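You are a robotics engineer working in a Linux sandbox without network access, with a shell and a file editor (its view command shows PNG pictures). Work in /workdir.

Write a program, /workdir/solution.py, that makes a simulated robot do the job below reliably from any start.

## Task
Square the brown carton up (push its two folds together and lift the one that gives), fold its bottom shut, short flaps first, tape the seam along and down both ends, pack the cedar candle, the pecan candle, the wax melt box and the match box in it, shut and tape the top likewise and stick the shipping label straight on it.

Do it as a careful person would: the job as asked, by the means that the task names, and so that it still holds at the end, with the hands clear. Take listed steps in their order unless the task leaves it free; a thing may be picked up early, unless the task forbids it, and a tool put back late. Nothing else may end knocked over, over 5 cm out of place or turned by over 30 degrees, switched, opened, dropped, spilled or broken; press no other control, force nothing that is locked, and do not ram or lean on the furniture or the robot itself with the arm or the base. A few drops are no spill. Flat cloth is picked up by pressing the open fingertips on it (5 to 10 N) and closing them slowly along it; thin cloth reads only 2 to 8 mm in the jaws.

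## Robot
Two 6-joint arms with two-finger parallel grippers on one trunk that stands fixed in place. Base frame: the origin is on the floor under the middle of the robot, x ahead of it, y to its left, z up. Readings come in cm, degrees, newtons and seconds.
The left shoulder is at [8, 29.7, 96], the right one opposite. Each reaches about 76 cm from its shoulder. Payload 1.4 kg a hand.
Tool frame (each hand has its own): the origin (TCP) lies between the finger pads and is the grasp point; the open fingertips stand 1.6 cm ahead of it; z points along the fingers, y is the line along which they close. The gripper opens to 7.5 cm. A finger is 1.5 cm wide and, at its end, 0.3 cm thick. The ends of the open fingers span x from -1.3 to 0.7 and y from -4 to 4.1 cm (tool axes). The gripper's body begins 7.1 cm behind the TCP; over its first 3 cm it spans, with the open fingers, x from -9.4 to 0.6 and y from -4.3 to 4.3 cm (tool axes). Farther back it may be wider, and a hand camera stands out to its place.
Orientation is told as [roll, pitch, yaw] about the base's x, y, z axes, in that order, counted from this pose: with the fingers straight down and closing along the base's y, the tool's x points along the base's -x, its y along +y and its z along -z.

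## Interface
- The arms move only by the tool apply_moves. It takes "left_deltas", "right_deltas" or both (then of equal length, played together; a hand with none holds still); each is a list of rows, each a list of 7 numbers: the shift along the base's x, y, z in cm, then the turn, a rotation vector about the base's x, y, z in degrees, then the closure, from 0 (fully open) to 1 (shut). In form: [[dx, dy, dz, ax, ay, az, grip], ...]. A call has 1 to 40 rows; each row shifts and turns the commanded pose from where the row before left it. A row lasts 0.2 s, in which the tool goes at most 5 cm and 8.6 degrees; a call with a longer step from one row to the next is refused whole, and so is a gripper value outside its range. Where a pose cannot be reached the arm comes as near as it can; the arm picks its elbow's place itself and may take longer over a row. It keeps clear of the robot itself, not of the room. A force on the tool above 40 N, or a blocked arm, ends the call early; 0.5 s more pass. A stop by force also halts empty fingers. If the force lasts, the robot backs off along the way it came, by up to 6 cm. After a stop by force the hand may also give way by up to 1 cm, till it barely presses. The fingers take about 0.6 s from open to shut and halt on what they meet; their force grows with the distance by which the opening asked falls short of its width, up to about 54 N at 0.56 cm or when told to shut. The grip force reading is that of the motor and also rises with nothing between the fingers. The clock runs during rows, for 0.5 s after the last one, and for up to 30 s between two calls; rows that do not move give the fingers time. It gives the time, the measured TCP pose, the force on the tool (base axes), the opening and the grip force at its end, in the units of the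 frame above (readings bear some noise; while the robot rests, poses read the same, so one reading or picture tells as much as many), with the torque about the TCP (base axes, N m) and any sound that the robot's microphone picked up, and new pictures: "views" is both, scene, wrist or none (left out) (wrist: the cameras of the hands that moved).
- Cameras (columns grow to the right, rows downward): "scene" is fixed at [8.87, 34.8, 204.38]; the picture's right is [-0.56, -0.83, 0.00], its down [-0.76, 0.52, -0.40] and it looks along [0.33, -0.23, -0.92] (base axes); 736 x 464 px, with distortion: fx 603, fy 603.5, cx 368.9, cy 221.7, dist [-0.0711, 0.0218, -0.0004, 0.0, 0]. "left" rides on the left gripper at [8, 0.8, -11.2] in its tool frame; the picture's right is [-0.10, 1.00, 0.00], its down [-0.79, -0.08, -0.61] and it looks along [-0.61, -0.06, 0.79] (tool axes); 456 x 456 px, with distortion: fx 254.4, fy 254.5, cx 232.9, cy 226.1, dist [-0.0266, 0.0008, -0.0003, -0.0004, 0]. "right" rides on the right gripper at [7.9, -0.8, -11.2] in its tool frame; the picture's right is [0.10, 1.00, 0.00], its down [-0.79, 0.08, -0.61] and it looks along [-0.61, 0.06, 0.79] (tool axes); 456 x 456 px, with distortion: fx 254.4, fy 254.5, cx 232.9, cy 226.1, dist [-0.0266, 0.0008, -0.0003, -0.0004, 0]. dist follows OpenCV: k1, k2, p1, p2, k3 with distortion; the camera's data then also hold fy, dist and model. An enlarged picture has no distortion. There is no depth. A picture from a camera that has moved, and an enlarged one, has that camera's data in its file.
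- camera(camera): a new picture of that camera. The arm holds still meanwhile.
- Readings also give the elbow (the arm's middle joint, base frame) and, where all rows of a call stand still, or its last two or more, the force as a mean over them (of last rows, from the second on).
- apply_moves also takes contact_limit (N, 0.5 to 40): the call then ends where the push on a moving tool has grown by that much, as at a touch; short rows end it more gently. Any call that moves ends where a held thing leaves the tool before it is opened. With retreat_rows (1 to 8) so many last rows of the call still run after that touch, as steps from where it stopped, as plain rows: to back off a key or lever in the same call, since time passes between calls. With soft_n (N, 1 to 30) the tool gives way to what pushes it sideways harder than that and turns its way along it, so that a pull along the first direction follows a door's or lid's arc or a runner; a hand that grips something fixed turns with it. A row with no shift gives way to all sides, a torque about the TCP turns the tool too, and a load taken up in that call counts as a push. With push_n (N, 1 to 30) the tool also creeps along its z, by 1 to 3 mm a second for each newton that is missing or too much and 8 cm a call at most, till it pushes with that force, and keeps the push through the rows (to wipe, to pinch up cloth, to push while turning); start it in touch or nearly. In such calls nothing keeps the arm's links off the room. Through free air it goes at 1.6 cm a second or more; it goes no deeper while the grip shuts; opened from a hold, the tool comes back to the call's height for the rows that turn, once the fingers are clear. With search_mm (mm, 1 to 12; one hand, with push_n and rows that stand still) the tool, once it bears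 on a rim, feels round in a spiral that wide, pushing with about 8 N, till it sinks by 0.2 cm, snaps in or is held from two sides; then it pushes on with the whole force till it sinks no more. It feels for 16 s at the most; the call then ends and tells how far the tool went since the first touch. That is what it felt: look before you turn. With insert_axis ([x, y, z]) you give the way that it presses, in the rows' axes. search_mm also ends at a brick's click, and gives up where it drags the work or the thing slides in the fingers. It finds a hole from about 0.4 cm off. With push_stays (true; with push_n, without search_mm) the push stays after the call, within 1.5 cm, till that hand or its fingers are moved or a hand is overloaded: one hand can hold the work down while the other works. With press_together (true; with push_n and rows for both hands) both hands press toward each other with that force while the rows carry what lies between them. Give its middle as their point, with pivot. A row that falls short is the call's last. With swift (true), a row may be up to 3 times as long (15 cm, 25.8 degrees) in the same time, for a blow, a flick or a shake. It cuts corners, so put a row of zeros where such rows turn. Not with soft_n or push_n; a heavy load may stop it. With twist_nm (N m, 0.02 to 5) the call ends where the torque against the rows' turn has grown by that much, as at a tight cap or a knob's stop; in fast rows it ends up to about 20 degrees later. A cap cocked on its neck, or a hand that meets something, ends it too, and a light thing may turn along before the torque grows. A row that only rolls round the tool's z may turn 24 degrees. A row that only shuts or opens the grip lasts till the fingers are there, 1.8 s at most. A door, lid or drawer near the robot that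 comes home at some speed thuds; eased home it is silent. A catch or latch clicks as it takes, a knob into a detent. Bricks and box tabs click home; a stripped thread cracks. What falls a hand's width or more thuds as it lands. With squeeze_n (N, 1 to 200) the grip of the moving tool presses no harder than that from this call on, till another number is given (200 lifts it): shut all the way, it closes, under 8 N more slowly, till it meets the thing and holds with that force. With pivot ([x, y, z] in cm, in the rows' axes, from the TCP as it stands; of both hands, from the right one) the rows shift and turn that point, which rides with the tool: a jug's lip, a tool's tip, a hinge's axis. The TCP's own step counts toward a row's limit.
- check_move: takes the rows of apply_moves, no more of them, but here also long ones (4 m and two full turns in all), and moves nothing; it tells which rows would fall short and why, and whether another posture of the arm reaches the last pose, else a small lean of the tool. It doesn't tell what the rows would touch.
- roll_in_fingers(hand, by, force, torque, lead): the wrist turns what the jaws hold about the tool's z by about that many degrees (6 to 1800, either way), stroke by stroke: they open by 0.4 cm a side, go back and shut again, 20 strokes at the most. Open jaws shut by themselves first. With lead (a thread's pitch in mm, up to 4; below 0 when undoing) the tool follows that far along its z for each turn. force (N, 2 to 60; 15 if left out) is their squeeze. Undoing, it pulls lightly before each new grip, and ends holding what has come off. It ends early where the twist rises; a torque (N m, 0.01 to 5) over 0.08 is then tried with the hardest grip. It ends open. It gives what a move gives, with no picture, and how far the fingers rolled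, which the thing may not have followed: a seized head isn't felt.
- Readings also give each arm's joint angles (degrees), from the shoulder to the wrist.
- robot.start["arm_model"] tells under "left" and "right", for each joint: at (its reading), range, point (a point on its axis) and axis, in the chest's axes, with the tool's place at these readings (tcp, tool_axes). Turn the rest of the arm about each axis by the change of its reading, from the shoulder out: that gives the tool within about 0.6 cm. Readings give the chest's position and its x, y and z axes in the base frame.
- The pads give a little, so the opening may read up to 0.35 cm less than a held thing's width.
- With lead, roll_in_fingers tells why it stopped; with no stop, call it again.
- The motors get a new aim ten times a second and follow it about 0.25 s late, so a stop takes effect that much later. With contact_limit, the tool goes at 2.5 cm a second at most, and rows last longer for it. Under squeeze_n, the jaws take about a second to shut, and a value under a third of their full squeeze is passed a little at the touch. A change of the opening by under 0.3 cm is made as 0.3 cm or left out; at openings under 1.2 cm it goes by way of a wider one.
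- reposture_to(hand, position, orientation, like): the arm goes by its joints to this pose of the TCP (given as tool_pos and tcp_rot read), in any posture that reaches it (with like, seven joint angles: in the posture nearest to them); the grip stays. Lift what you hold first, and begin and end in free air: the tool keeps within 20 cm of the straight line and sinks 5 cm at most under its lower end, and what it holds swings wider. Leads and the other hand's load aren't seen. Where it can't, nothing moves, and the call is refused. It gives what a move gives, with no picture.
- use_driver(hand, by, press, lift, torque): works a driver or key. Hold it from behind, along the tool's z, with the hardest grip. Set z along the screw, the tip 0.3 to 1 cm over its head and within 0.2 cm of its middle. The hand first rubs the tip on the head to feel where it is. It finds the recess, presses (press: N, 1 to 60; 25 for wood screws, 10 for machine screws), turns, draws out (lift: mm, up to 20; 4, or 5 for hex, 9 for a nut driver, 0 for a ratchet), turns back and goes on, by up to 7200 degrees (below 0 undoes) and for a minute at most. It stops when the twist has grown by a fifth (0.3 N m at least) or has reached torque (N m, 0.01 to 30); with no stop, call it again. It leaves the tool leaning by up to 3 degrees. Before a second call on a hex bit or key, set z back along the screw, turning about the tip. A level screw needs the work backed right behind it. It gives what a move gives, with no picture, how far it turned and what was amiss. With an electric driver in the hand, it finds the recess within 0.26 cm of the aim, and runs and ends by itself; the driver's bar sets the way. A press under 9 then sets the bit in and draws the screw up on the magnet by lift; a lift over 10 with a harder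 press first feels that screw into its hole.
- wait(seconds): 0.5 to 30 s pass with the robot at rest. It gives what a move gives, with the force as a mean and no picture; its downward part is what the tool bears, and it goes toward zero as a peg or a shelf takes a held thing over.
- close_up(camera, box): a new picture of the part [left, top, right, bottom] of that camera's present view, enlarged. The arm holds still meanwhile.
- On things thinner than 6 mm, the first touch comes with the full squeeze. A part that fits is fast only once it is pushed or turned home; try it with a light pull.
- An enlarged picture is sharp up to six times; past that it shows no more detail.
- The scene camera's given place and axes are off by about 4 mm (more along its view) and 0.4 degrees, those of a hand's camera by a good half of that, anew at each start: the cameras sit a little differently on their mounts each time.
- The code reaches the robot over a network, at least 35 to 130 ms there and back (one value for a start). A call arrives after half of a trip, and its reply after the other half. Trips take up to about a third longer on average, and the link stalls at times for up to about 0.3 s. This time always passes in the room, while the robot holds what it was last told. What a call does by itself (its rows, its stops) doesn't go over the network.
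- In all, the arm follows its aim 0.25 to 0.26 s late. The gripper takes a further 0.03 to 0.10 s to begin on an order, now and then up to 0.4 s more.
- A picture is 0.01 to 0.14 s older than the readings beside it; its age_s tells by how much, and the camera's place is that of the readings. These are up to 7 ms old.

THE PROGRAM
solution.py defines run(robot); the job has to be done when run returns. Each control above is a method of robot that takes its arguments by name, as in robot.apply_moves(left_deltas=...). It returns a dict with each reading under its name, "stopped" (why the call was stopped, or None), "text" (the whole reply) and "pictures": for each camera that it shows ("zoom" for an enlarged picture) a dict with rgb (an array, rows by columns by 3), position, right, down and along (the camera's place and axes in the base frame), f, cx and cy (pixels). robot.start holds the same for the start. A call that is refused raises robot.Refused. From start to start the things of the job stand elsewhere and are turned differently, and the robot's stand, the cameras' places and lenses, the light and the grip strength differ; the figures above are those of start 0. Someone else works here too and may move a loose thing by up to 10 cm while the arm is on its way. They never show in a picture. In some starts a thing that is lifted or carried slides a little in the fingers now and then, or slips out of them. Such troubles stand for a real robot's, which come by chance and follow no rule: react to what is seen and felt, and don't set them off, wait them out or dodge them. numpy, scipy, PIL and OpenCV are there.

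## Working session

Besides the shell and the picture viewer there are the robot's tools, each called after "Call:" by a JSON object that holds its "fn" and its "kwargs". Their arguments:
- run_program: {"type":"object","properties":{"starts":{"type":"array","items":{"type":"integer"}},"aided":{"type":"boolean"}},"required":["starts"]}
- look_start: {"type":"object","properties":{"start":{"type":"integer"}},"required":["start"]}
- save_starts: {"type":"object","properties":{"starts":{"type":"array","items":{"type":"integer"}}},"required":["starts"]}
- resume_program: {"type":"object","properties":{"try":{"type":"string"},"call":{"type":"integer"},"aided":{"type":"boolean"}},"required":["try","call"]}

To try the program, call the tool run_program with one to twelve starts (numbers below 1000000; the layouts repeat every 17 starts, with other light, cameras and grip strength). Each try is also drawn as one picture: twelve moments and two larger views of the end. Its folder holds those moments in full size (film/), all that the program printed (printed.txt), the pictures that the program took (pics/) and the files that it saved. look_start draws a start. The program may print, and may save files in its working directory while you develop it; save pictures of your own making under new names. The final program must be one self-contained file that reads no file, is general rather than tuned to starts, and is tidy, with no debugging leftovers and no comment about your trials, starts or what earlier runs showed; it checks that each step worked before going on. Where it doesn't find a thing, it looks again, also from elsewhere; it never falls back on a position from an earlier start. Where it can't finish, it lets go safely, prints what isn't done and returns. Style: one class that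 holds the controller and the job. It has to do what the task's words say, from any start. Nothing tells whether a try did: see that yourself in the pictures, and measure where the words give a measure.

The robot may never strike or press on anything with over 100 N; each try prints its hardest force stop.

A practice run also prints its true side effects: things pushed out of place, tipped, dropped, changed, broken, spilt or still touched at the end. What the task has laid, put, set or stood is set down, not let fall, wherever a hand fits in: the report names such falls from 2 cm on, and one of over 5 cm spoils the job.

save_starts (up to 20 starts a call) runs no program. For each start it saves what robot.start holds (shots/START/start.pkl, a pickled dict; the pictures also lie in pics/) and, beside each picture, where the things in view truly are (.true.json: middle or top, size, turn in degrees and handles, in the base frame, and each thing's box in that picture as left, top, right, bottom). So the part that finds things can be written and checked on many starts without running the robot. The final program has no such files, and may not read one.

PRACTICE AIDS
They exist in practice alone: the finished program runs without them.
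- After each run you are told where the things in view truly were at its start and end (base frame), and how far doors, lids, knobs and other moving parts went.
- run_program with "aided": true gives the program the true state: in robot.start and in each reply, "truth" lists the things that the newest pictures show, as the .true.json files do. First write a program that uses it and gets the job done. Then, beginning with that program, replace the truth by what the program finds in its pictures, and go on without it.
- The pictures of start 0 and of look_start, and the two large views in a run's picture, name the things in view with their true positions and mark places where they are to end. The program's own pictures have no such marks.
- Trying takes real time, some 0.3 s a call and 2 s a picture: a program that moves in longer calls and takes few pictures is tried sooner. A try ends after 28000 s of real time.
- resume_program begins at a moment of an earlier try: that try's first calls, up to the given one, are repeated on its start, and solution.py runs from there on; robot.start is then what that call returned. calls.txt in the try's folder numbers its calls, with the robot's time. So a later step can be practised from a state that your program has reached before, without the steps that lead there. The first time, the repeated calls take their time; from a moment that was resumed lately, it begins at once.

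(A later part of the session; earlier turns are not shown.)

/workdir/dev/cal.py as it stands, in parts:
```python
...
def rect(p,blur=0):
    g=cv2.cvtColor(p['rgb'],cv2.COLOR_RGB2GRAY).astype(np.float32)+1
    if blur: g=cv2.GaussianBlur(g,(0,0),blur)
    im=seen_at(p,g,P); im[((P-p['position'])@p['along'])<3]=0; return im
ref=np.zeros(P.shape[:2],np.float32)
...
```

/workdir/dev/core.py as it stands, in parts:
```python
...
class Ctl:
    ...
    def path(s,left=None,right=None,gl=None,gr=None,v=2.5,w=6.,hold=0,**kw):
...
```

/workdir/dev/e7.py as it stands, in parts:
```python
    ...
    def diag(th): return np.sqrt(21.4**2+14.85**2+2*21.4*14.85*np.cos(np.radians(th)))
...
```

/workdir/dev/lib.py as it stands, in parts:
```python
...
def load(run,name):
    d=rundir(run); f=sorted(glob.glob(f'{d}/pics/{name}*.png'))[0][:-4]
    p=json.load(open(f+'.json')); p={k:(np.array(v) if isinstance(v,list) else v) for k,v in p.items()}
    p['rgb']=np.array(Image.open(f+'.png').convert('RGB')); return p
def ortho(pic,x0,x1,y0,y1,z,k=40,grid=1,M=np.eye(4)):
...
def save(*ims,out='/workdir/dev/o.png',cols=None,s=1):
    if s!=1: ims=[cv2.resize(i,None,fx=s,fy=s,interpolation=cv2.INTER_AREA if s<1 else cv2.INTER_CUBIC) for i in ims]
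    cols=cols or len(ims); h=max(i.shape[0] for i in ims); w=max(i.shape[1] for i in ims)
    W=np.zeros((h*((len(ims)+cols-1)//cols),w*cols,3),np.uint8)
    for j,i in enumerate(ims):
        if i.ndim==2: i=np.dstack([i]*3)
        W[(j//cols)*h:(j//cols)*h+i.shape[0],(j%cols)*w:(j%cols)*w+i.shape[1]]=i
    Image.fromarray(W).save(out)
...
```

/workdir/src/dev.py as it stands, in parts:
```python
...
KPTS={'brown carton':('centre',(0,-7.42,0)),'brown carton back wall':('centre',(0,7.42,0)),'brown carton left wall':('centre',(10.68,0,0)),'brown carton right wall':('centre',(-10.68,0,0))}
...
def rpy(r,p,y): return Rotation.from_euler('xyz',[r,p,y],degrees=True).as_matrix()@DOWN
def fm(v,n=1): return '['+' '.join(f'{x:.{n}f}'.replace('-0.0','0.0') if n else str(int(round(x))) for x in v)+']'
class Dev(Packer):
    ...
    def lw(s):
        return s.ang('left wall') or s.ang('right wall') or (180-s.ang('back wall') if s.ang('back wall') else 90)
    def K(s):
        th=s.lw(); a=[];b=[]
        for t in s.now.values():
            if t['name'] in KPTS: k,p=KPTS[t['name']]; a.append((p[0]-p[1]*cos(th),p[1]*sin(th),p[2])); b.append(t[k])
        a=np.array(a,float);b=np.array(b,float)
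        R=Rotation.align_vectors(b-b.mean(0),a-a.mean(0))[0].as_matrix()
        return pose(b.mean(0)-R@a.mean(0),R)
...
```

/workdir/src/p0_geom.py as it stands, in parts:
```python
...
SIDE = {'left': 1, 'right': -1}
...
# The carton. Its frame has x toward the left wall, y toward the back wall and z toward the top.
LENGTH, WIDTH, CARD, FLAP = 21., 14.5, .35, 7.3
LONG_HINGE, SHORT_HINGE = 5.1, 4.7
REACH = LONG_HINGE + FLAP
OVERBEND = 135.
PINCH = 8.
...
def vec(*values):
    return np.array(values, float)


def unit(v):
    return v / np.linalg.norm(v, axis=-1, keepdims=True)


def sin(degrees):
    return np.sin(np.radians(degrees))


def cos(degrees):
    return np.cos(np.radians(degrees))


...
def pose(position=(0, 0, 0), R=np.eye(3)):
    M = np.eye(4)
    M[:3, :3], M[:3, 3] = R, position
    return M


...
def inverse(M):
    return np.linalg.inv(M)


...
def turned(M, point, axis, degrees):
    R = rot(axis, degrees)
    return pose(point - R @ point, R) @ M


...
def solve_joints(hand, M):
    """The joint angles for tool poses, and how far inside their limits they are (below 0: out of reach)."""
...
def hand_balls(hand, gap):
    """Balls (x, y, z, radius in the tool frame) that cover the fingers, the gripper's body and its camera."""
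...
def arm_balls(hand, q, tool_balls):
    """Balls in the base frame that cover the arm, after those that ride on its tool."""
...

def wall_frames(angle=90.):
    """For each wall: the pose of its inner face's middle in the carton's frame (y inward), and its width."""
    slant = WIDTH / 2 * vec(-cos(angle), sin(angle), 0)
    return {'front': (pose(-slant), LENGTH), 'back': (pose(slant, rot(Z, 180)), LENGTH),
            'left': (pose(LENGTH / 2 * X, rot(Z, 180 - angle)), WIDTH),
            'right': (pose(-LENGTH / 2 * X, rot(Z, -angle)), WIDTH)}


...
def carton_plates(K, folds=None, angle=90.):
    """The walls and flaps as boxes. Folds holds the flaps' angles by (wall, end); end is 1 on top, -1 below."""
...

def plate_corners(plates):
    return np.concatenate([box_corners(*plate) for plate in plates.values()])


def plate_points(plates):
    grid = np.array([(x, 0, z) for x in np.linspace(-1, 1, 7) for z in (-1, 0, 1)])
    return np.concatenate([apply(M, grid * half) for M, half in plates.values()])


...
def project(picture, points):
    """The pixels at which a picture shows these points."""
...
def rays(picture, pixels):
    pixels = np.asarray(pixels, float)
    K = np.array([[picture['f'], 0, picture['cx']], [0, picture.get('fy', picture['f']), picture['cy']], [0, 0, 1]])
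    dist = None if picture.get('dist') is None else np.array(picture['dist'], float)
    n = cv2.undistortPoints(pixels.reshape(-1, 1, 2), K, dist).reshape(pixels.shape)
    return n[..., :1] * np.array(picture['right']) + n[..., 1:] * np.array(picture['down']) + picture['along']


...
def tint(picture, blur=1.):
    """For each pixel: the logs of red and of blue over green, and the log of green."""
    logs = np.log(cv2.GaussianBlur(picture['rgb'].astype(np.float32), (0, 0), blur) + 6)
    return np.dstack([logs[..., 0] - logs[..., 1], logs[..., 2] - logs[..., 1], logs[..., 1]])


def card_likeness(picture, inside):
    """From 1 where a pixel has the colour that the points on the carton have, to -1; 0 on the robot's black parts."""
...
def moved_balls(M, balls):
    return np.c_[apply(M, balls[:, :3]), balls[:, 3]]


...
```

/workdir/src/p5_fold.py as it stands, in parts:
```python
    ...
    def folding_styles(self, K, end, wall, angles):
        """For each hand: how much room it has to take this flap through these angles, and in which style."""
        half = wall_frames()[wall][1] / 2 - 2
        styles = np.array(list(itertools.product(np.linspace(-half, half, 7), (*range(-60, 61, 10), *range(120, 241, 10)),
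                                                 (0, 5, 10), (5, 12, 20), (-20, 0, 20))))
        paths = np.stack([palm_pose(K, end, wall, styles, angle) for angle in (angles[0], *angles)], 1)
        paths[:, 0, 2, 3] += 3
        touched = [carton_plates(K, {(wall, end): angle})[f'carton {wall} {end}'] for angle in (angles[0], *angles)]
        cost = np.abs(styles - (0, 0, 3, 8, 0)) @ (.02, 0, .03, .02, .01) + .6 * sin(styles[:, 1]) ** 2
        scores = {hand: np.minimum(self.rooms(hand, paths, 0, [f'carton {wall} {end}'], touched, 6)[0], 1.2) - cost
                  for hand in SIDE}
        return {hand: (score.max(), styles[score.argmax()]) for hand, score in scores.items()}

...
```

```bash
cd /workdir; cat > src/p0_vis.py <<'E'


def first_hits(origin, directions, boxes):
    """For each ray: how far it runs before it meets a box (infinite where it meets none), and that face's normal."""
    frames, halves = map(np.array, zip(*boxes))
    start = np.einsum('bji,bj->bi', frames[:, :3, :3], origin - frames[:, :3, 3])
    d = np.einsum('bji,nj->nbi', frames[:, :3, :3], directions) + 1e-12
    near, far = (-np.sign(d) * halves - start) / d, (np.sign(d) * halves - start) / d
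    length = np.where((near.max(-1) < far.min(-1)) & (far.min(-1) > 0), near.max(-1), np.inf)
    ray, box = np.arange(len(d)), length.argmin(1)
    return length[ray, box], frames[box, :3, near[ray, box].argmax(-1)]


def hidden(picture, points, balls):
    """Whether one of the balls lies between the camera and each point."""
    d, to_ball = points - picture['position'], balls[:, :3] - picture['position']
    along = unit(d) @ to_ball.T
    across = (to_ball ** 2).sum(1) - along ** 2
    return ((across < balls[:, 3] ** 2) & (along > 0) & (along < np.linalg.norm(d, axis=1)[:, None])).any(1)


def edge_samples(boxes, spacing):
    """Points along the boxes' edges: the box's number, the point in units of its half sizes, and the edge's axis."""
    rows = []
    for number, (_, half) in enumerate(boxes):
        for axis in range(3):
            count = int(2 * half[axis] / spacing)
            rows += [(number, *np.roll((t, a, b), axis), axis) for a in (-1, 1) for b in (-1, 1)
                     for t in (2 * np.arange(count) + 1) / max(count, 1) - 1]
    rows = np.array(rows)
    return rows[:, 0].astype(int), rows[:, 1:4], rows[:, 4].astype(int)


def on_boxes(boxes, numbers, local):
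    frames, halves = map(np.array, zip(*boxes))
    return np.einsum('nij,nj->ni', frames[numbers, :3, :3], local * halves[numbers]) + frames[numbers, :3, 3]


def visible_edges(picture, boxes, balls, spacing):
    """The edge samples that the picture shows, their normals in it, and whether they lie on the outline (normal outward)."""
    numbers, local, axis = edge_samples(boxes, spacing)
    points, eye = on_boxes(boxes, numbers, local), picture['position']
    pixels = project(picture, points)
    tangents = project(picture, on_boxes(boxes, numbers, local + .01 * np.eye(3)[axis])) - pixels
    normals = unit(tangents[:, ::-1] * (1, -1) + 1e-9)
    distance = np.linalg.norm(points - eye, axis=1)
    step = (.12 * picture['f'] / distance)[:, None] * normals
    (before, one), (after, other) = (first_hits(eye, unit(rays(picture, pixels + s * step)), boxes) for s in (-1, 1))
    outline = np.isinf(before) != np.isinf(after)
    gap = np.abs(np.minimum(before, 1e3) - np.minimum(after, 1e3))
    inner = np.isfinite(before + after) & ((np.abs((one * other).sum(1)) < .93) | (gap > 1))
    keep = ((outline | inner) & (first_hits(eye, unit(points - eye), boxes)[0] > distance - .1) & ~hidden(picture, points, balls)
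            & (pixels > 2).all(1) & (pixels < np.array(picture['rgb'].shape[1::-1]) - 3).all(1)
            & (unit(points - eye) @ picture['along'] > .55))
    normals[np.isinf(before)] *= -1
    return numbers[keep], local[keep], normals[keep], outline[keep]


def edge_evidence(picture, likeness, pixels, normals, outline, offsets):
    """From 0 to 1: how much the picture looks like each edge sample at each of its offsets along the normal."""
    pitch = np.abs(offsets[:, 1] - offsets[:, 0]).mean()
    layers = np.dstack([tint(picture, max(.7, .6 * pitch)), likeness])
    along = normals[:, None, ::-1] * (1, -1)
    lines = [(pixels[:, None] + offsets[..., None] * normals[:, None] + s * pitch * along).astype(np.float32)
             for s in (-4, -2, 0, 2, 4)]
    values = np.mean([cv2.remap(layers, line[..., 0], line[..., 1], cv2.INTER_LINEAR, borderMode=cv2.BORDER_REPLICATE)
                      for line in lines], 0)
    side = lambda width, way: np.mean([np.roll(values, -way * k, 1) for k in range(1, width + 1)], 0)
    contrast = np.linalg.norm((side(1, 1) - side(1, -1))[..., :3] * (3, 2, 1), axis=-1)
    contrast = contrast / (contrast + .15)
    inside, outside = side(4, -1)[..., 3], side(4, 1)[..., 3]
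    evidence = np.where(outline[:, None], (.3 + .7 * contrast) * np.clip(inside - outside, 0, 1.2) + .3 * contrast * inside.clip(0),
                        .7 * contrast * np.maximum(inside, outside).clip(0))
    evidence[:, :4] = evidence[:, -4:] = 0
    return evidence


def fit_boxes(views, build, guess, spread, reaches, random, spacing=1.):
    """The parameters for which the boxes that build makes of them lie on the edges in the pictures, and how well (0 to 1).

    Views: a picture, the likeness of its pixels to the thing, and balls that hide it. Reaches: cm searched in each round.
    """
    guess, spread = np.array(guess, float), np.array(spread, float)
    best, bins = guess, 24
    for reach in reaches:
        boxes, moved = build(best), [build(best + step) for step in np.diag(.02 * spread)]
        slopes, evidence = [], []
        for picture, likeness, balls in views:
            numbers, local, normals, outline = visible_edges(picture, boxes, balls, spacing)
            if len(numbers) < 8:
                continue
            points = on_boxes(boxes, numbers, local)
            pixels = project(picture, points)
            pitch = np.maximum(.5, reach / bins * picture['f'] / ((points - picture['position']) @ picture['along']))
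            slopes.append([((project(picture, on_boxes(b, numbers, local)) - pixels) * normals).sum(1) / pitch / .02 for b in moved])
            evidence.append(edge_evidence(picture, likeness, pixels, normals, outline, pitch[:, None] * np.arange(-bins - 4, bins + 5)))
        if not slopes:
            return guess, 0.
        slopes, evidence = np.hstack(slopes), np.vstack(evidence)
        step, quality = climb(slopes, evidence, (best - guess) / spread, random)
        best = best + step * spread
    return best, quality


def climb(slopes, evidence, strayed, random):
    """The step of the parameters, in units of their spread, that gathers the most evidence, sought from coarse to fine."""
    count, width = evidence.shape
    places, rows = np.arange(width), np.arange(count)
    shape = np.linalg.inv(np.eye(len(slopes)) + slopes @ slopes.T / count / (width / 6) ** 2)
    steps = random.multivariate_normal(0 * strayed, shape, 1500) * random.uniform(.2, 1.5, (1500, 1))
    steps[0] = 0
    for blur in (4, 3, 2, 1.5, 1, 1, .7, .7):
        field = (evidence[:, None] * np.exp(-.5 * ((places[:, None] - places) / blur) ** 2)).max(-1)
        at = np.clip(steps @ slopes + width // 2, 0, width - 1.001)
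        low = at.astype(int)
        gathered = (field[rows, low] * (low + 1 - at) + field[rows, low + 1] * (at - low)).sum(1)
        order = np.argsort(((steps + strayed) ** 2).sum(1) * .25 - gathered)[:60]
        kept, quality = steps[order], gathered[order[0]] / count
        jitter = random.normal(size=(600, len(slopes))) * (random.random((600, len(slopes))) < .3) @ np.linalg.cholesky(shape).T
        pairs = kept[random.integers(60, size=(3, 600))]
        steps = np.vstack([kept, pairs[0] + .6 * (pairs[1] - pairs[2]) + .12 * blur * jitter])
    return kept[0], quality
E
cat > dev/mkset.py <<'E'
exec(open('/workdir/dev/lib.py').read())
import os
out=[]
for d in sorted(glob.glob('/workdir/runs/*')):
    if not os.path.exists(d+'/replies.pkl') or int(d.split('/')[-1][:3])<25: continue
    L=pickle.load(open(d+'/replies.pkl','rb')); fs=sorted(glob.glob(d+'/pics/*_zoom.png'))
    Z_=[];last=None
    for r in L:
        if 'left_tool_pos' in r: last=r
        if any('times' in k for k in r): Z_.append((r,last))
    for f,(r,last) in zip(fs[len(fs)-len(Z_):],Z_):
        if last is None or 'truth' not in r: continue
        s=Dev.__new__(Dev); s.now={t['name']:t for t in r['truth']}
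        if sum(n in KPTS for n in s.now)<5: continue
        folds={(n.split()[2],1 if n.split()[3]=='top' else -1):t['now'] for n,t in s.now.items() if 'flap' in n}
        out.append(dict(run=d,f=os.path.basename(f)[:-4],K=s.K(),w=s.lw(),folds=folds,q={h:last[h+'_joint angles'] for h in SIDE},M={h:pose(last[h+'_tool_pos'],rpy(*last[h+'_tcp_rot'])) for h in SIDE},gap={h:last[h+'_finger_gap'] for h in SIDE}))
pickle.dump(out,open('/workdir/dev/set.pkl','wb')); print(len(out))
E
python3 dev/mkset.py
cat >> dev/lib.py <<'E'
def overlay(pic,boxes,balls=np.zeros((0,4)),im=None,col=None,sp=.4):
    im=pic['rgb'].copy() if im is None else im
    n,l,nr,o=visible_edges(pic,boxes,balls,sp)
    for p,oo in zip(project(pic,on_boxes(boxes,n,l)),o): cv2.circle(im,(int(p[0]*16),int(p[1]*16)),10,col or ((0,255,0) if oo else (0,200,255)),-1,cv2.LINE_AA,4)
    return im
E
python3 - <<'E'
exec(open('/workdir/dev/lib.py').read())
S=pickle.load(open('dev/set.pkl','rb')); ims=[]
for k in (3,90,110,200,260,300):
    s=S[min(k,len(S)-1)]; pic=load(s['run'],s['f']); print(s['run'],s['f'],s['w'])
    balls=np.vstack([arm_balls(h,solve_joints(h,s['M'][h])[0],hand_balls(h,s['gap'][h])) for h in SIDE])
    ims.append(overlay(pic,list(carton_plates(s['K'],s['folds'],s['w']).values()),balls))
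save(*ims,cols=3,s=.8)
E
```

```text
303
/workdir/runs/025_start5 018_zoom 2.0
/workdir/runs/028_start5 024_zoom 2.0
/workdir/runs/032_start5 045_zoom 89.0
/workdir/runs/043_start5 165_zoom 87.5
/workdir/runs/047_start5 165_zoom 87.6
/workdir/runs/051_start5 263_zoom 87.3
```

View /workdir/dev/o.png

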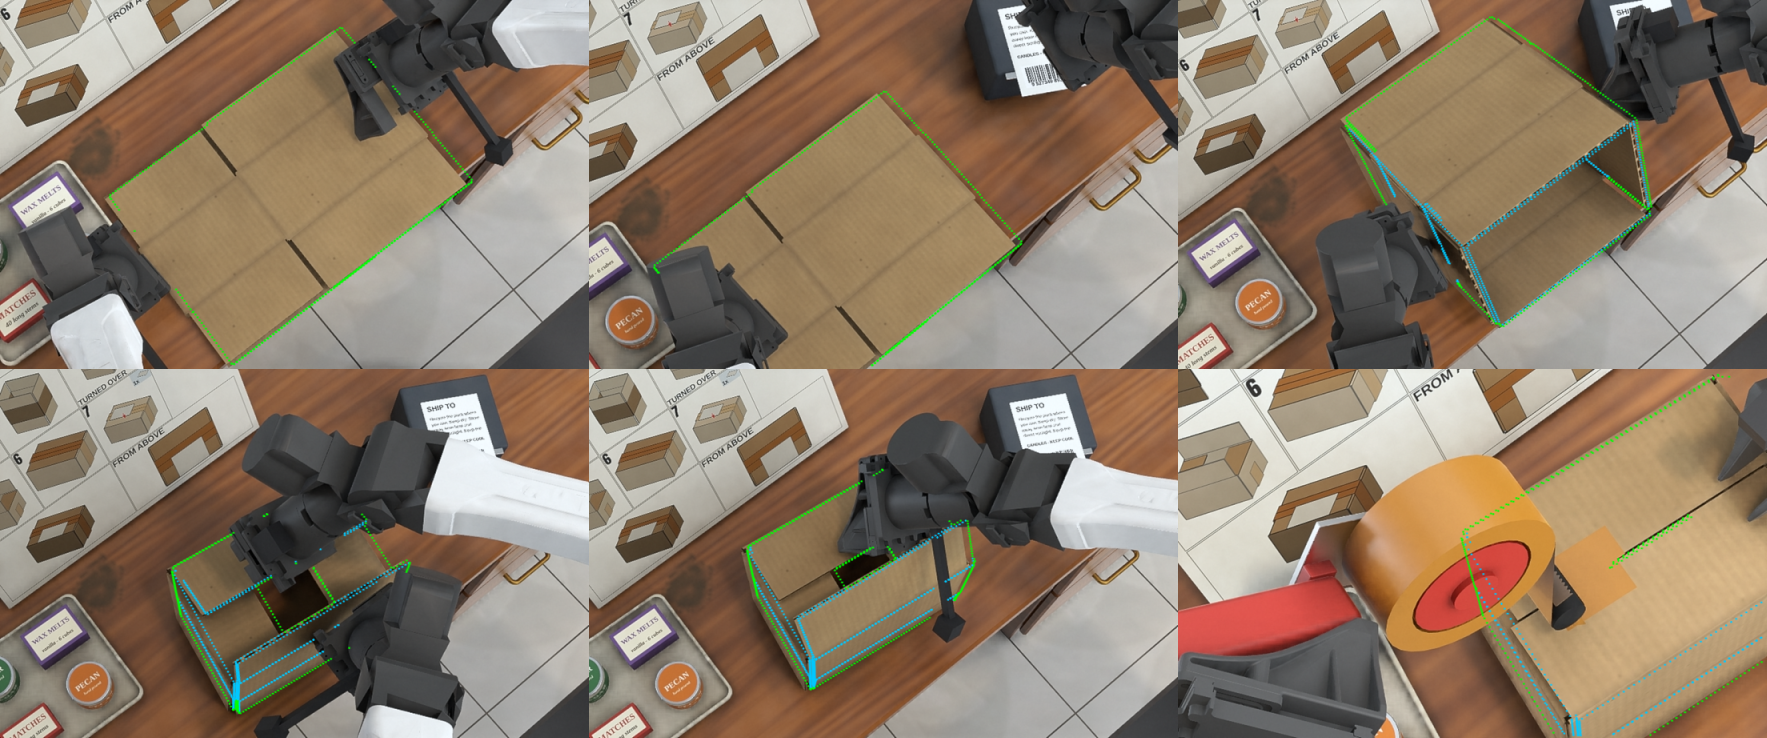

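```bash
cd /workdir; python3 - <<'E'
exec(open('/workdir/dev/lib.py').read())
L=pickle.load(open('runs/032_start5/replies.pkl','rb'))
r=[r for r in L if 'truth' in r][1]
for t in r['truth']:
    if 'carton' in t['name'] and ('front' in t['name'] or 'left' in t['name'] or t['name'] in('brown carton','brown carton inside')): print({k:v for k,v in t.items() if k!='box'})
S=pickle.load(open('dev/set.pkl','rb')); ims=[]
s=S[110]; pic=load(s['run'],s['f'])
a=ortho(pic,-13,13,-13,13,0,30,1,s['K']@pose((0,7.6,0),np.column_stack([Z,X,Y])))
s=S[90]; pic=load(s['run'],s['f'])
b=ortho(pic,-13,13,-19,19,0,30,1,s['K']@pose((0,.6,0),np.column_stack([Z,X,Y])))
save(a,b,s=.8)
E
```

```text
{'name': 'brown carton', 'centre': [48.5, -10.0, 76.2], 'size': [21.0, 10.1, 0.4], 'yaw': -89.0, 'tilt': 0, 'foot_top_z': [76.0, 76.3]}
{'name': 'brown carton inside', 'top': [44.0, -10.0, 83.6], 'size': [19.8, 13.3], 'yaw': -89.0}
{'name': 'brown carton left wall', 'centre': [48.3, 0.5, 83.6], 'moves': 'turns', 'axis': [-1.0, -0.01, 0.0], 'pivot': [48.4, 0.1, 90.9], 'now': 88.2, 'shut_open': [90.0, 0.0]}
{'name': 'brown carton left bottom flap', 'centre': [40.0, 0.3, 83.6], 'handles': [[37.1, 0.1, 85.9]], 'moves': 'turns', 'axis': [0.0, -0.03, 1.0], 'pivot': [43.7, 0.4, 83.6], 'now': 1.4, 'shut_open': [90.0, 0.0]}
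{'name': 'brown carton left top flap', 'centre': [56.7, 0.5, 83.6], 'handles': [[59.6, 0.6, 83.6]], 'moves': 'turns', 'axis': [0.0, 0.03, -1.0], 'pivot': [53.0, 0.5, 83.6], 'now': -0.0, 'shut_open': [90.0, 0.0]}
{'name': 'brown carton front bottom flap', 'centre': [39.7, -10.1, 76.2], 'handles': [[36.8, -6.7, 76.2]], 'moves': 'turns', 'axis': [-0.01, 1.0, 0.0], 'pivot': [43.4, -10.1, 76.2], 'now': 0.2, 'shut_open': [90.0, 0.0]}
```

View /workdir/dev/o.png

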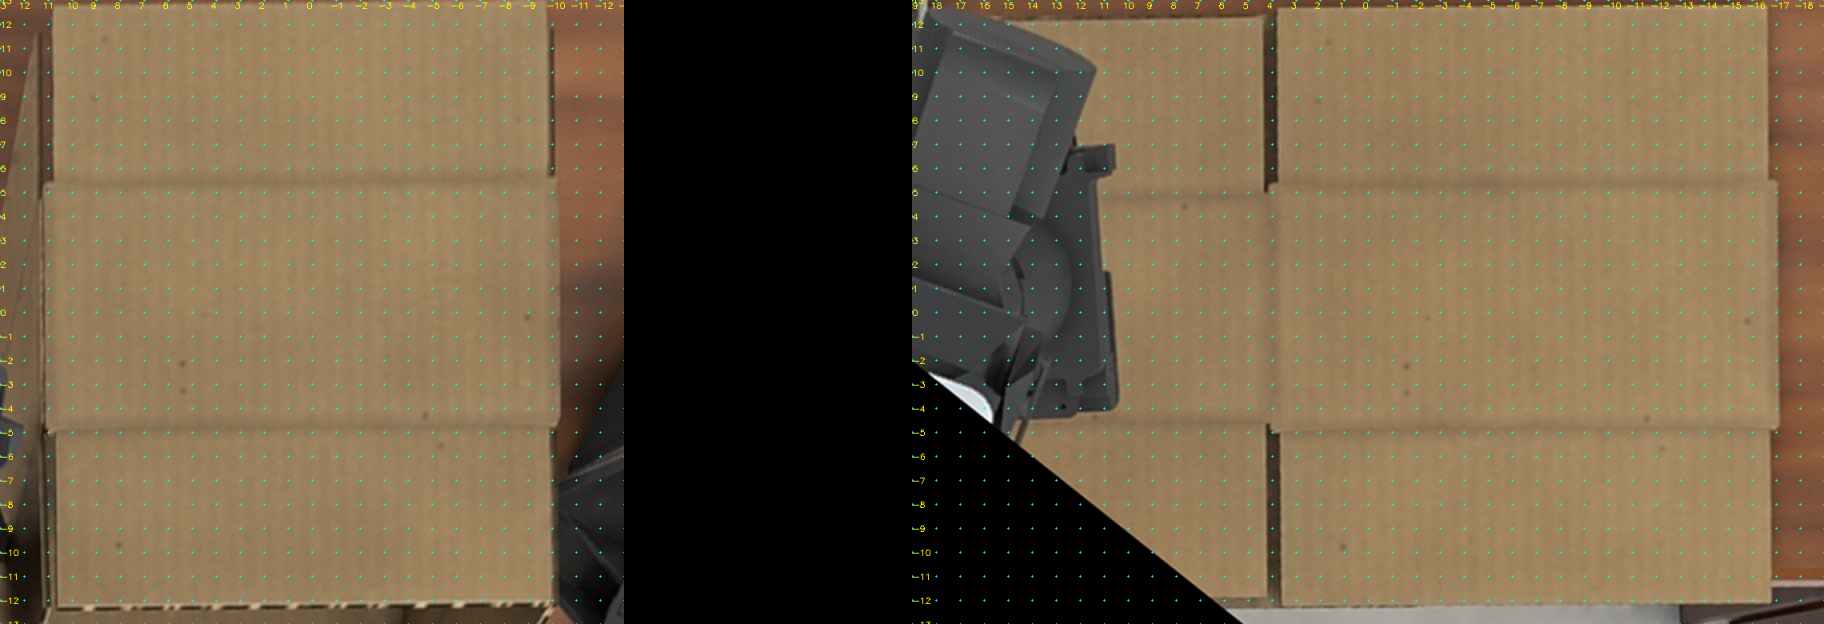

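```bash
cd /workdir; python3 - <<'E'
import re
p='src/p0_geom.py'; s=open(p).read()
s=s.replace("LENGTH, WIDTH, CARD, FLAP = 21., 14.5, .35, 7.3","LENGTH, WIDTH, CARD, FLAP = 21., 14.5, .35, 7.35")
a=s.index("def wall_frames"); b=s.index("def plate_corners")
s=s[:a]+'''def spun(degrees, axis=2):
    """A turn about the frame's x, y or z as a pose."""
    M, (i, j) = np.eye(4), ((1, 2), (2, 0), (0, 1))[axis]
    M[[i, i, j, j], [i, j, i, j]] = cos(degrees), -sin(degrees), sin(degrees), cos(degrees)
    return M


def wall_frame(wall, angle=90.):
    """The pose of the middle of a wall's inner face in the carton's frame, y inward."""
    if wall in LONG_WALLS:
        side = 1 if wall == 'back' else -1
        return pose(side * WIDTH / 2 * vec(-cos(angle), sin(angle), 0)) @ spun(90 + 90 * side)
    return pose(SIDE[wall] * LENGTH / 2 * X) @ spun(90 + 90 * SIDE[wall] - angle)


def flap_frame(wall, end, fold=0., angle=90.):
    """A flap's pose at the middle of its hinge: x along it, y toward its inner side, z out to its edge."""
    return wall_frame(wall, angle) @ pose((0, -CARD / 2, end * HINGE[wall]), np.diag([end, 1., end])) @ spun(-fold, 0)


def carton_plates(K, folds=None, angle=90.):
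    """The walls and flaps as boxes. Folds holds the flaps' angles by (wall, end); end is 1 on top, -1 below."""
    plates = {}
    for wall, width in WALLS.items():
        plates['carton ' + wall] = (K @ wall_frame(wall, angle) @ pose((0, -CARD / 2, 0)), vec(width / 2, CARD / 2, HINGE[wall]))
        for end in (1, -1):
            flap = flap_frame(wall, end, (folds or {}).get((wall, end), 0.), angle) @ pose((0, 0, FLAP / 2))
            plates[f'carton {wall} {end}'] = (K @ flap, vec(width / 2 - .3, CARD / 2, FLAP / 2))
    return plates


'''+s[b:]
s=s.replace("REACH = LONG_HINGE + FLAP\n","""LONG_WALLS = ('front', 'back')
WALLS = {'front': LENGTH, 'back': LENGTH, 'left': WIDTH, 'right': WIDTH}
HINGE = {wall: LONG_HINGE if wall in LONG_WALLS else SHORT_HINGE for wall in WALLS}
REACH = LONG_HINGE + FLAP
""")
open(p,'w').write(s)
p='src/p5_fold.py'; s=open(p).read(); s=s.replace("wall_frames()[wall][1]","WALLS[wall]"); open(p,'w').write(s)
p='src/p0_vis.py'; s=open(p).read()
s=s.replace('''    (before, one), (after, other) = (first_hits(eye, unit(rays(picture, pixels + s * step)), boxes) for s in (-1, 1))
''','''    ways = [unit(rays(picture, pixels + side * step)) for side in (-1, 1)]
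    (before, one), (after, other) = (first_hits(eye, way, boxes) for way in ways)
''').replace('''    gap = np.abs(np.minimum(before, 1e3) - np.minimum(after, 1e3))
''','''    gap = np.abs(((ways[0] * before.clip(0, 1e3)[:, None] - ways[1] * after.clip(0, 1e3)[:, None]) * one).sum(1))
''').replace("(gap > 1)","(gap > .3)")
open(p,'w').write(s)
E
cat > dev/tf.py <<'E'
exec(open('/workdir/dev/lib.py').read())
import time
S=pickle.load(open('/workdir/dev/set.pkl','rb')); rng=np.random.default_rng(0); ims=[]; E=[]
for k in range(int(sys.argv[1]),len(S),int(sys.argv[2])):
    s=S[k]; pic=load(s['run'],s['f']); K=s['K']
    if abs(K[2,0])>.05 or 0.06<abs(K[2,2])<.995: continue
    balls=np.vstack([arm_balls(h,solve_joints(h,s['M'][h])[0],hand_balls(h,s['gap'][h])) for h in SIDE])
    up=abs(K[2,2])>.9; keys=[(w,-1) for w in WALLS if (w,-1) in s['folds']] if up else []
    def build(p): return list(carton_plates(pose((p[0],p[1],0))@turned(K,K[:3,3],Z,p[2]) @np.eye(4) if up else pose((p[0],p[1],WIDTH/2*(sin(p[3])-sin(s['w']))))@turned(K,K[:3,3],Z,p[2]),{**s['folds'],**dict(zip(keys,p[4:]))},p[3]).values())
    true=np.r_[0,0,0,s['w'],[s['folds'][k] for k in keys]]; sp=np.r_[2,2,6,4 if s['w']>5 else .1,[10]*len(keys)]
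    g=true+rng.normal(size=len(sp))*sp*.7; t=time.time()
    L=card_likeness(pic,plate_points(dict(enumerate(build(g))))[None])
    p,q=fit_boxes([(pic,L,balls)],build,g,sp,(6,2.5,1,.6),rng)
    print(k,s['run'][-10:],fm(g-true,0),'->',fm(p-true),f'{q:.2f} {time.time()-t:.1f}s'); E.append((p-true)[:4])
    ims.append(overlay(pic,build(p),balls))
print(np.median(E,0),np.median(np.abs(E-np.median(E,0)),0))
save(*ims[::max(1,len(ims)//9)][:9],cols=3,s=.7)
E
python3 dev/tf.py 0 11
```

```text
0 025_start5 [0 0 3 0] -> [0.2 0.9 0.1 0.1] 0.80 0.2s
11 025_start5 [0 -1 -4 0] -> [0.2 0.8 0.3 0.2] 0.73 0.2s
22 26_start10 [0 -1 7 -1] -> [-0.2 -0.3 0.1 -0.7] 0.85 0.2s
33 026_start5 [0 2 3 0] -> [0.2 0.8 0.3 0.0] 0.81 0.3s
44 026_start5 [1 1 -2 0] -> [0.2 0.7 0.4 0.1] 0.74 0.2s
55 026_start8 [1 -2 2 0] -> [0.4 1.0 0.1 0.7] 0.64 0.3s
66 27_start10 [1 3 2 -2] -> [-0.2 -0.3 -0.1 0.0] 0.74 0.3s
77 027_start5 [0 1 3 0] -> [0.2 0.7 0.5 0.1] 0.79 0.2s
88 028_start5 [-1 0 -2 0] -> [0.2 0.8 0.1 0.2] 0.76 0.2s
99 030_start5 [0 -2 0 0] -> [-3.0 0.1 -1.0 0.0] 0.62 0.1s
132 037_start5 [1 0 4 2 -7 -1 2 -13] -> [0.2 0.6 0.1 0.8 0.4 -0.8 7.3 -0.4] 0.56 0.3s
143 038_start5 [1 2 8 4 2 1 -7 1] -> [0.3 0.6 0.2 0.8 -0.1 -0.6 0.5 -10.1] 0.58 0.4s
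154 039_start5 [2 3 3 -3 14 2 -2 -3] -> [0.1 0.8 -0.6 0.9 1.9 -0.3 -7.5 11.5] 0.44 0.3s
165 040_start5 [3 0 0 -2 0 -6 3 1] -> [0.2 0.8 0.2 0.3 0.7 -1.9 -1.2 -3.5] 0.57 0.4s
187 042_start5 [-2 2 -6 -1 1 3 -10 -6] -> [0.2 0.7 -0.1 0.9 0.1 -1.3 -12.0 -5.9] 0.53 0.3s
198 043_start5 [-2 -3 2 4 1 11 -9 -1] -> [0.3 0.7 0.4 0.5 -0.2 0.0 -19.5 -1.2] 0.57 0.3s
209 044_start5 [2 0 7 4 -7 -9 6 4] -> [0.2 0.6 0.2 0.7 0.3 -18.9 -2.8 -1.0] 0.57 0.3s
220 044_start5 [-1 -1 -9 -1 -7 5 6 -5] -> [0.2 0.6 0.2 0.6 0.3 -2.0 -1.7 -1.0] 0.56 0.3s
231 045_start5 [-2 0 -2 4 10 -10 -6 6] -> [0.2 0.6 0.2 0.3 12.4 -0.9 0.9 -24.5] 0.50 0.3s
242 046_start5 [1 -1 -4 4 9 10 -2 -9] -> [0.2 0.6 0.2 0.7 0.3 2.4 1.7 -25.7] 0.53 0.3s
253 046_start5 [1 -1 -4 2 2 2 1 4] -> [0.3 0.7 0.4 0.2 -0.2 0.7 0.1 -0.2] 0.59 0.3s
264 048_start5 [-1 1 4 4 6 -1 10 -1] -> [0.3 0.7 0.2 -0.1 -0.6 0.9 -4.2 -3.6] 0.48 0.4s
275 048_start5 [-1 -1 0 0 -7 -5 1 -5] -> [0.3 0.7 -0.1 1.4 1.8 2.1 14.4 -17.2] 0.34 0.3s
286 050_start5 [-2 0 -8 -3 8 1 -2 5] -> [0.3 0.6 0.2 0.3 0.3 -28.6 -7.6 5.7] 0.42 0.2s
297 051_start5 [0 0 7 0 4 -3 -2 2] -> [0.2 0.7 0.2 0.3 -0.3 0.3 8.4 4.2] 0.34 0.2s
[0.21 0.66 0.2  0.34] [0.03 0.07 0.1  0.3 ]
```

```bash
cd /workdir; cat > dev/cal2.py <<'E'
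exec(open('/workdir/dev/lib.py').read())
C=pickle.load(open('/workdir/runs/053_start5/cal.pkl','rb')); L=pickle.load(open('/workdir/runs/053_start5/replies.pkl','rb'))
s=Dev.__new__(Dev); s.now={}
for r in L[:12]:
    s.now.update({t['name']:t for t in r.get('truth',[])})
K=s.K(); print(fm(K[:3,3]),s.lw()); base=list(carton_plates(K,None,2).values()); rng=np.random.default_rng(0); ims=[]; out=[]
for h,M,q,pic,aim in C:
    pic={k:np.array(v) if isinstance(v,list) else v for k,v in pic.items()}
    def corr(p): return pose(M[:3,3]+p[:3],Rotation.from_rotvec(p[3:],degrees=True).as_matrix())@pose(-M[:3,3])
    def build(p): E=inverse(corr(p)); return [(E@A,hf) for A,hf in base]
    lk=card_likeness(pic,plate_points(dict(enumerate(base)))[None]); balls=moved_balls(M,hand_balls(h,0)[:-5])
    res=[fit_boxes([(pic,lk,balls)],build,np.zeros(6),(.6,.6,.6,3,3,3),(5,2.5,1,.5),rng,.7) for _ in range(3)]
    p,ql=max(res,key=lambda r:r[1]); sd=np.std([r[0] for r in res],0)
    n,l,nr,o=visible_edges(pic,build(p),balls,.7)
    print(h[0],fm(q,0),fm(p[:3]),fm(p[3:]),f'{ql:.2f} n{len(n)} sd {sd[:3].max():.1f} {sd[3:].max():.1f}')
    ims.append(overlay(pic,build(p),balls,overlay(pic,base,balls,col=(255,0,0)))); out.append((h,M,q,pic,p,ql,len(n),lk,balls,aim))
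pickle.dump((base,out),open('/workdir/dev/cal2.pkl','wb'))
save(*ims[::4][:10],cols=5,s=.8)
E
python3 dev/cal2.py
```

```text
[45.9 -4.3 76.7] 2.0
l [24 21 0 90 56 61 74] [-0.3 0.3 -0.7] [-0.9 -1.9 -1.6] 0.75 n307 sd 0.0 0.1
l [21 41 0 69 65 90 48] [0.2 0.2 -0.5] [-1.2 -0.1 -2.2] 0.80 n97 sd 0.0 0.1
l [42 23 0 85 57 89 36] [0.2 0.3 -0.6] [-0.2 -0.6 -1.8] 0.64 n323 sd 0.0 0.1
l [11 30 0 87 62 79 90] [0.0 -0.1 -0.2] [-0.7 0.1 -1.9] 0.78 n125 sd 0.1 0.2
l [70 29 0 107 48 159 -42] [0.3 0.1 -0.7] [1.5 0.5 -0.1] 0.72 n184 sd 0.1 0.2
l [8 49 0 53 72 98 -54] [0.8 0.9 0.8] [-0.2 0.1 -2.2] 0.65 n145 sd 0.1 0.1
l [19 53 0 52 71 70 72] [0.0 0.4 -0.4] [-1.1 -1.0 -1.6] 0.73 n171 sd 0.0 0.1
l [48 36 0 123 -17 152 -99] [0.5 0.0 -0.3] [1.6 1.2 -0.6] 0.78 n129 sd 0.1 0.3
l [64 48 0 85 48 154 -64] [0.4 0.1 -0.6] [1.5 1.0 -0.3] 0.77 n223 sd 0.0 0.1
l [41 -15 0 132 44 140 -77] [-0.2 -0.5 0.2] [1.4 1.3 -0.7] 0.78 n176 sd 0.2 0.2
l [34 7 0 100 60 122 -55] [0.4 -0.1 -0.2] [-0.1 1.4 -2.1] 0.75 n225 sd 0.2 0.4
l [26 8 0 146 -23 64 105] [-0.3 0.0 -0.5] [0.3 -1.9 -1.4] 0.58 n273 sd 0.0 0.1
l [32 46 0 55 67 62 21] [0.2 0.2 -0.4] [-0.6 -1.0 -1.7] 0.76 n169 sd 0.0 0.0
l [58 9 0 113 33 156 -92] [0.9 0.3 -1.3] [0.7 1.1 -1.0] 0.77 n135 sd 0.1 0.2
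l [56 17 0 94 67 133 -52] [0.1 -0.4 -0.3] [1.2 1.2 -1.2] 0.78 n191 sd 0.0 0.1
l [-12 52 0 62 69 45 68] [-0.1 -0.1 -0.2] [-0.5 -1.9 -1.3] 0.68 n176 sd 0.0 0.1
l [59 14 0 126 30 133 -30] [0.4 0.0 -1.0] [0.9 -0.1 -1.2] 0.83 n265 sd 0.2 0.3
l [13 29 0 94 56 51 55] [-0.4 0.1 -0.5] [-1.4 -2.0 -1.5] 0.75 n309 sd 0.0 0.0
l [38 24 0 88 38 58 79] [0.0 0.4 -0.8] [-0.7 -1.6 -1.1] 0.69 n185 sd 0.1 0.2
l [31 3 0 99 61 99 69] [-0.3 0.2 -0.7] [-0.3 -0.7 -2.2] 0.67 n197 sd 0.0 0.1
l [44 26 0 93 53 94 78] [0.0 0.6 -0.6] [-0.5 -0.6 -2.0] 0.56 n281 sd 0.0 0.1
l [18 9 0 114 41 45 65] [0.5 0.0 -0.6] [-0.6 -1.6 -2.8] 0.71 n263 sd 0.0 0.1
r [58 49 0 67 47 121 -57] [-1.0 1.1 0.6] [0.9 -2.5 0.8] 0.70 n175 sd 0.0 0.1
r [17 25 0 88 51 78 85] [-0.7 0.6 0.7] [-0.4 -4.4 1.1] 0.84 n154 sd 0.0 0.1
r [39 -13 0 137 17 138 -82] [-1.0 0.6 1.5] [1.1 -2.9 0.2] 0.88 n181 sd 0.1 0.3
r [13 6 0 115 42 98 -41] [-0.1 0.3 1.1] [-0.6 -4.0 1.3] 0.80 n288 sd 0.0 0.0
r [43 16 0 107 61 144 -41] [-0.9 0.3 0.4] [3.0 -3.0 0.5] 0.93 n135 sd 0.2 0.4
r [53 42 0 89 72 138 -33] [-1.0 0.9 -0.3] [2.0 -3.1 1.0] 0.88 n168 sd 0.1 0.1
r [29 20 0 96 57 130 -69] [-0.1 0.8 0.8] [1.1 -2.2 1.2] 1.00 n148 sd 0.1 0.3
r [26 53 0 54 58 68 73] [-0.7 0.6 0.2] [0.1 -4.2 1.1] 0.76 n119 sd 0.0 0.1
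r [33 17 0 100 55 109 -71] [0.1 1.0 1.0] [0.4 -2.6 1.0] 0.94 n256 sd 0.3 0.9
r [4 14 0 92 75 41 12] [-0.9 0.3 -0.4] [-1.1 -5.5 1.3] 0.83 n406 sd 0.0 0.0
r [32 38 0 91 68 132 -68] [0.0 0.8 0.5] [0.9 -2.0 0.7] 0.82 n83 sd 0.0 0.1
r [17 4 0 102 71 107 -32] [0.0 0.6 0.7] [-0.1 -3.6 1.4] 0.74 n306 sd 0.1 0.1
r [47 30 0 82 63 89 32] [-0.6 1.0 0.0] [1.3 -3.7 1.0] 0.61 n263 sd 0.0 0.1
r [37 41 0 59 75 114 -10] [-1.2 0.9 0.0] [1.4 -5.1 0.5] 0.74 n180 sd 0.0 0.0
r [39 41 0 62 58 61 58] [-1.1 0.7 0.0] [1.2 -4.6 0.8] 0.72 n194 sd 0.1 0.2
r [53 6 0 136 10 144 -66] [-1.2 0.7 0.6] [1.3 -3.4 0.8] 0.73 n159 sd 0.0 0.1
r [1 -14 0 135 33 59 83] [-0.8 0.2 0.7] [-1.5 -4.9 1.1] 0.70 n242 sd 0.0 0.1
r [18 27 0 71 73 77 -66] [0.0 0.5 0.7] [-0.3 -4.3 1.2] 0.78 n266 sd 0.1 0.1
r [-17 18 0 113 54 46 59] [-0.9 -0.1 0.3] [-2.8 -4.5 1.3] 0.86 n318 sd 0.0 0.1
r [35 29 0 95 38 124 -60] [-0.9 0.7 0.9] [0.7 -4.1 0.8] 0.79 n120 sd 0.1 0.1
r [-12 42 0 75 65 54 -6] [-0.4 -0.3 0.0] [-2.2 -4.5 1.6] 0.73 n167 sd 0.0 0.1
r [22 15 0 117 28 71 48] [-0.5 0.3 0.5] [0.1 -4.4 0.9] 0.63 n302 sd 0.0 0.1
```

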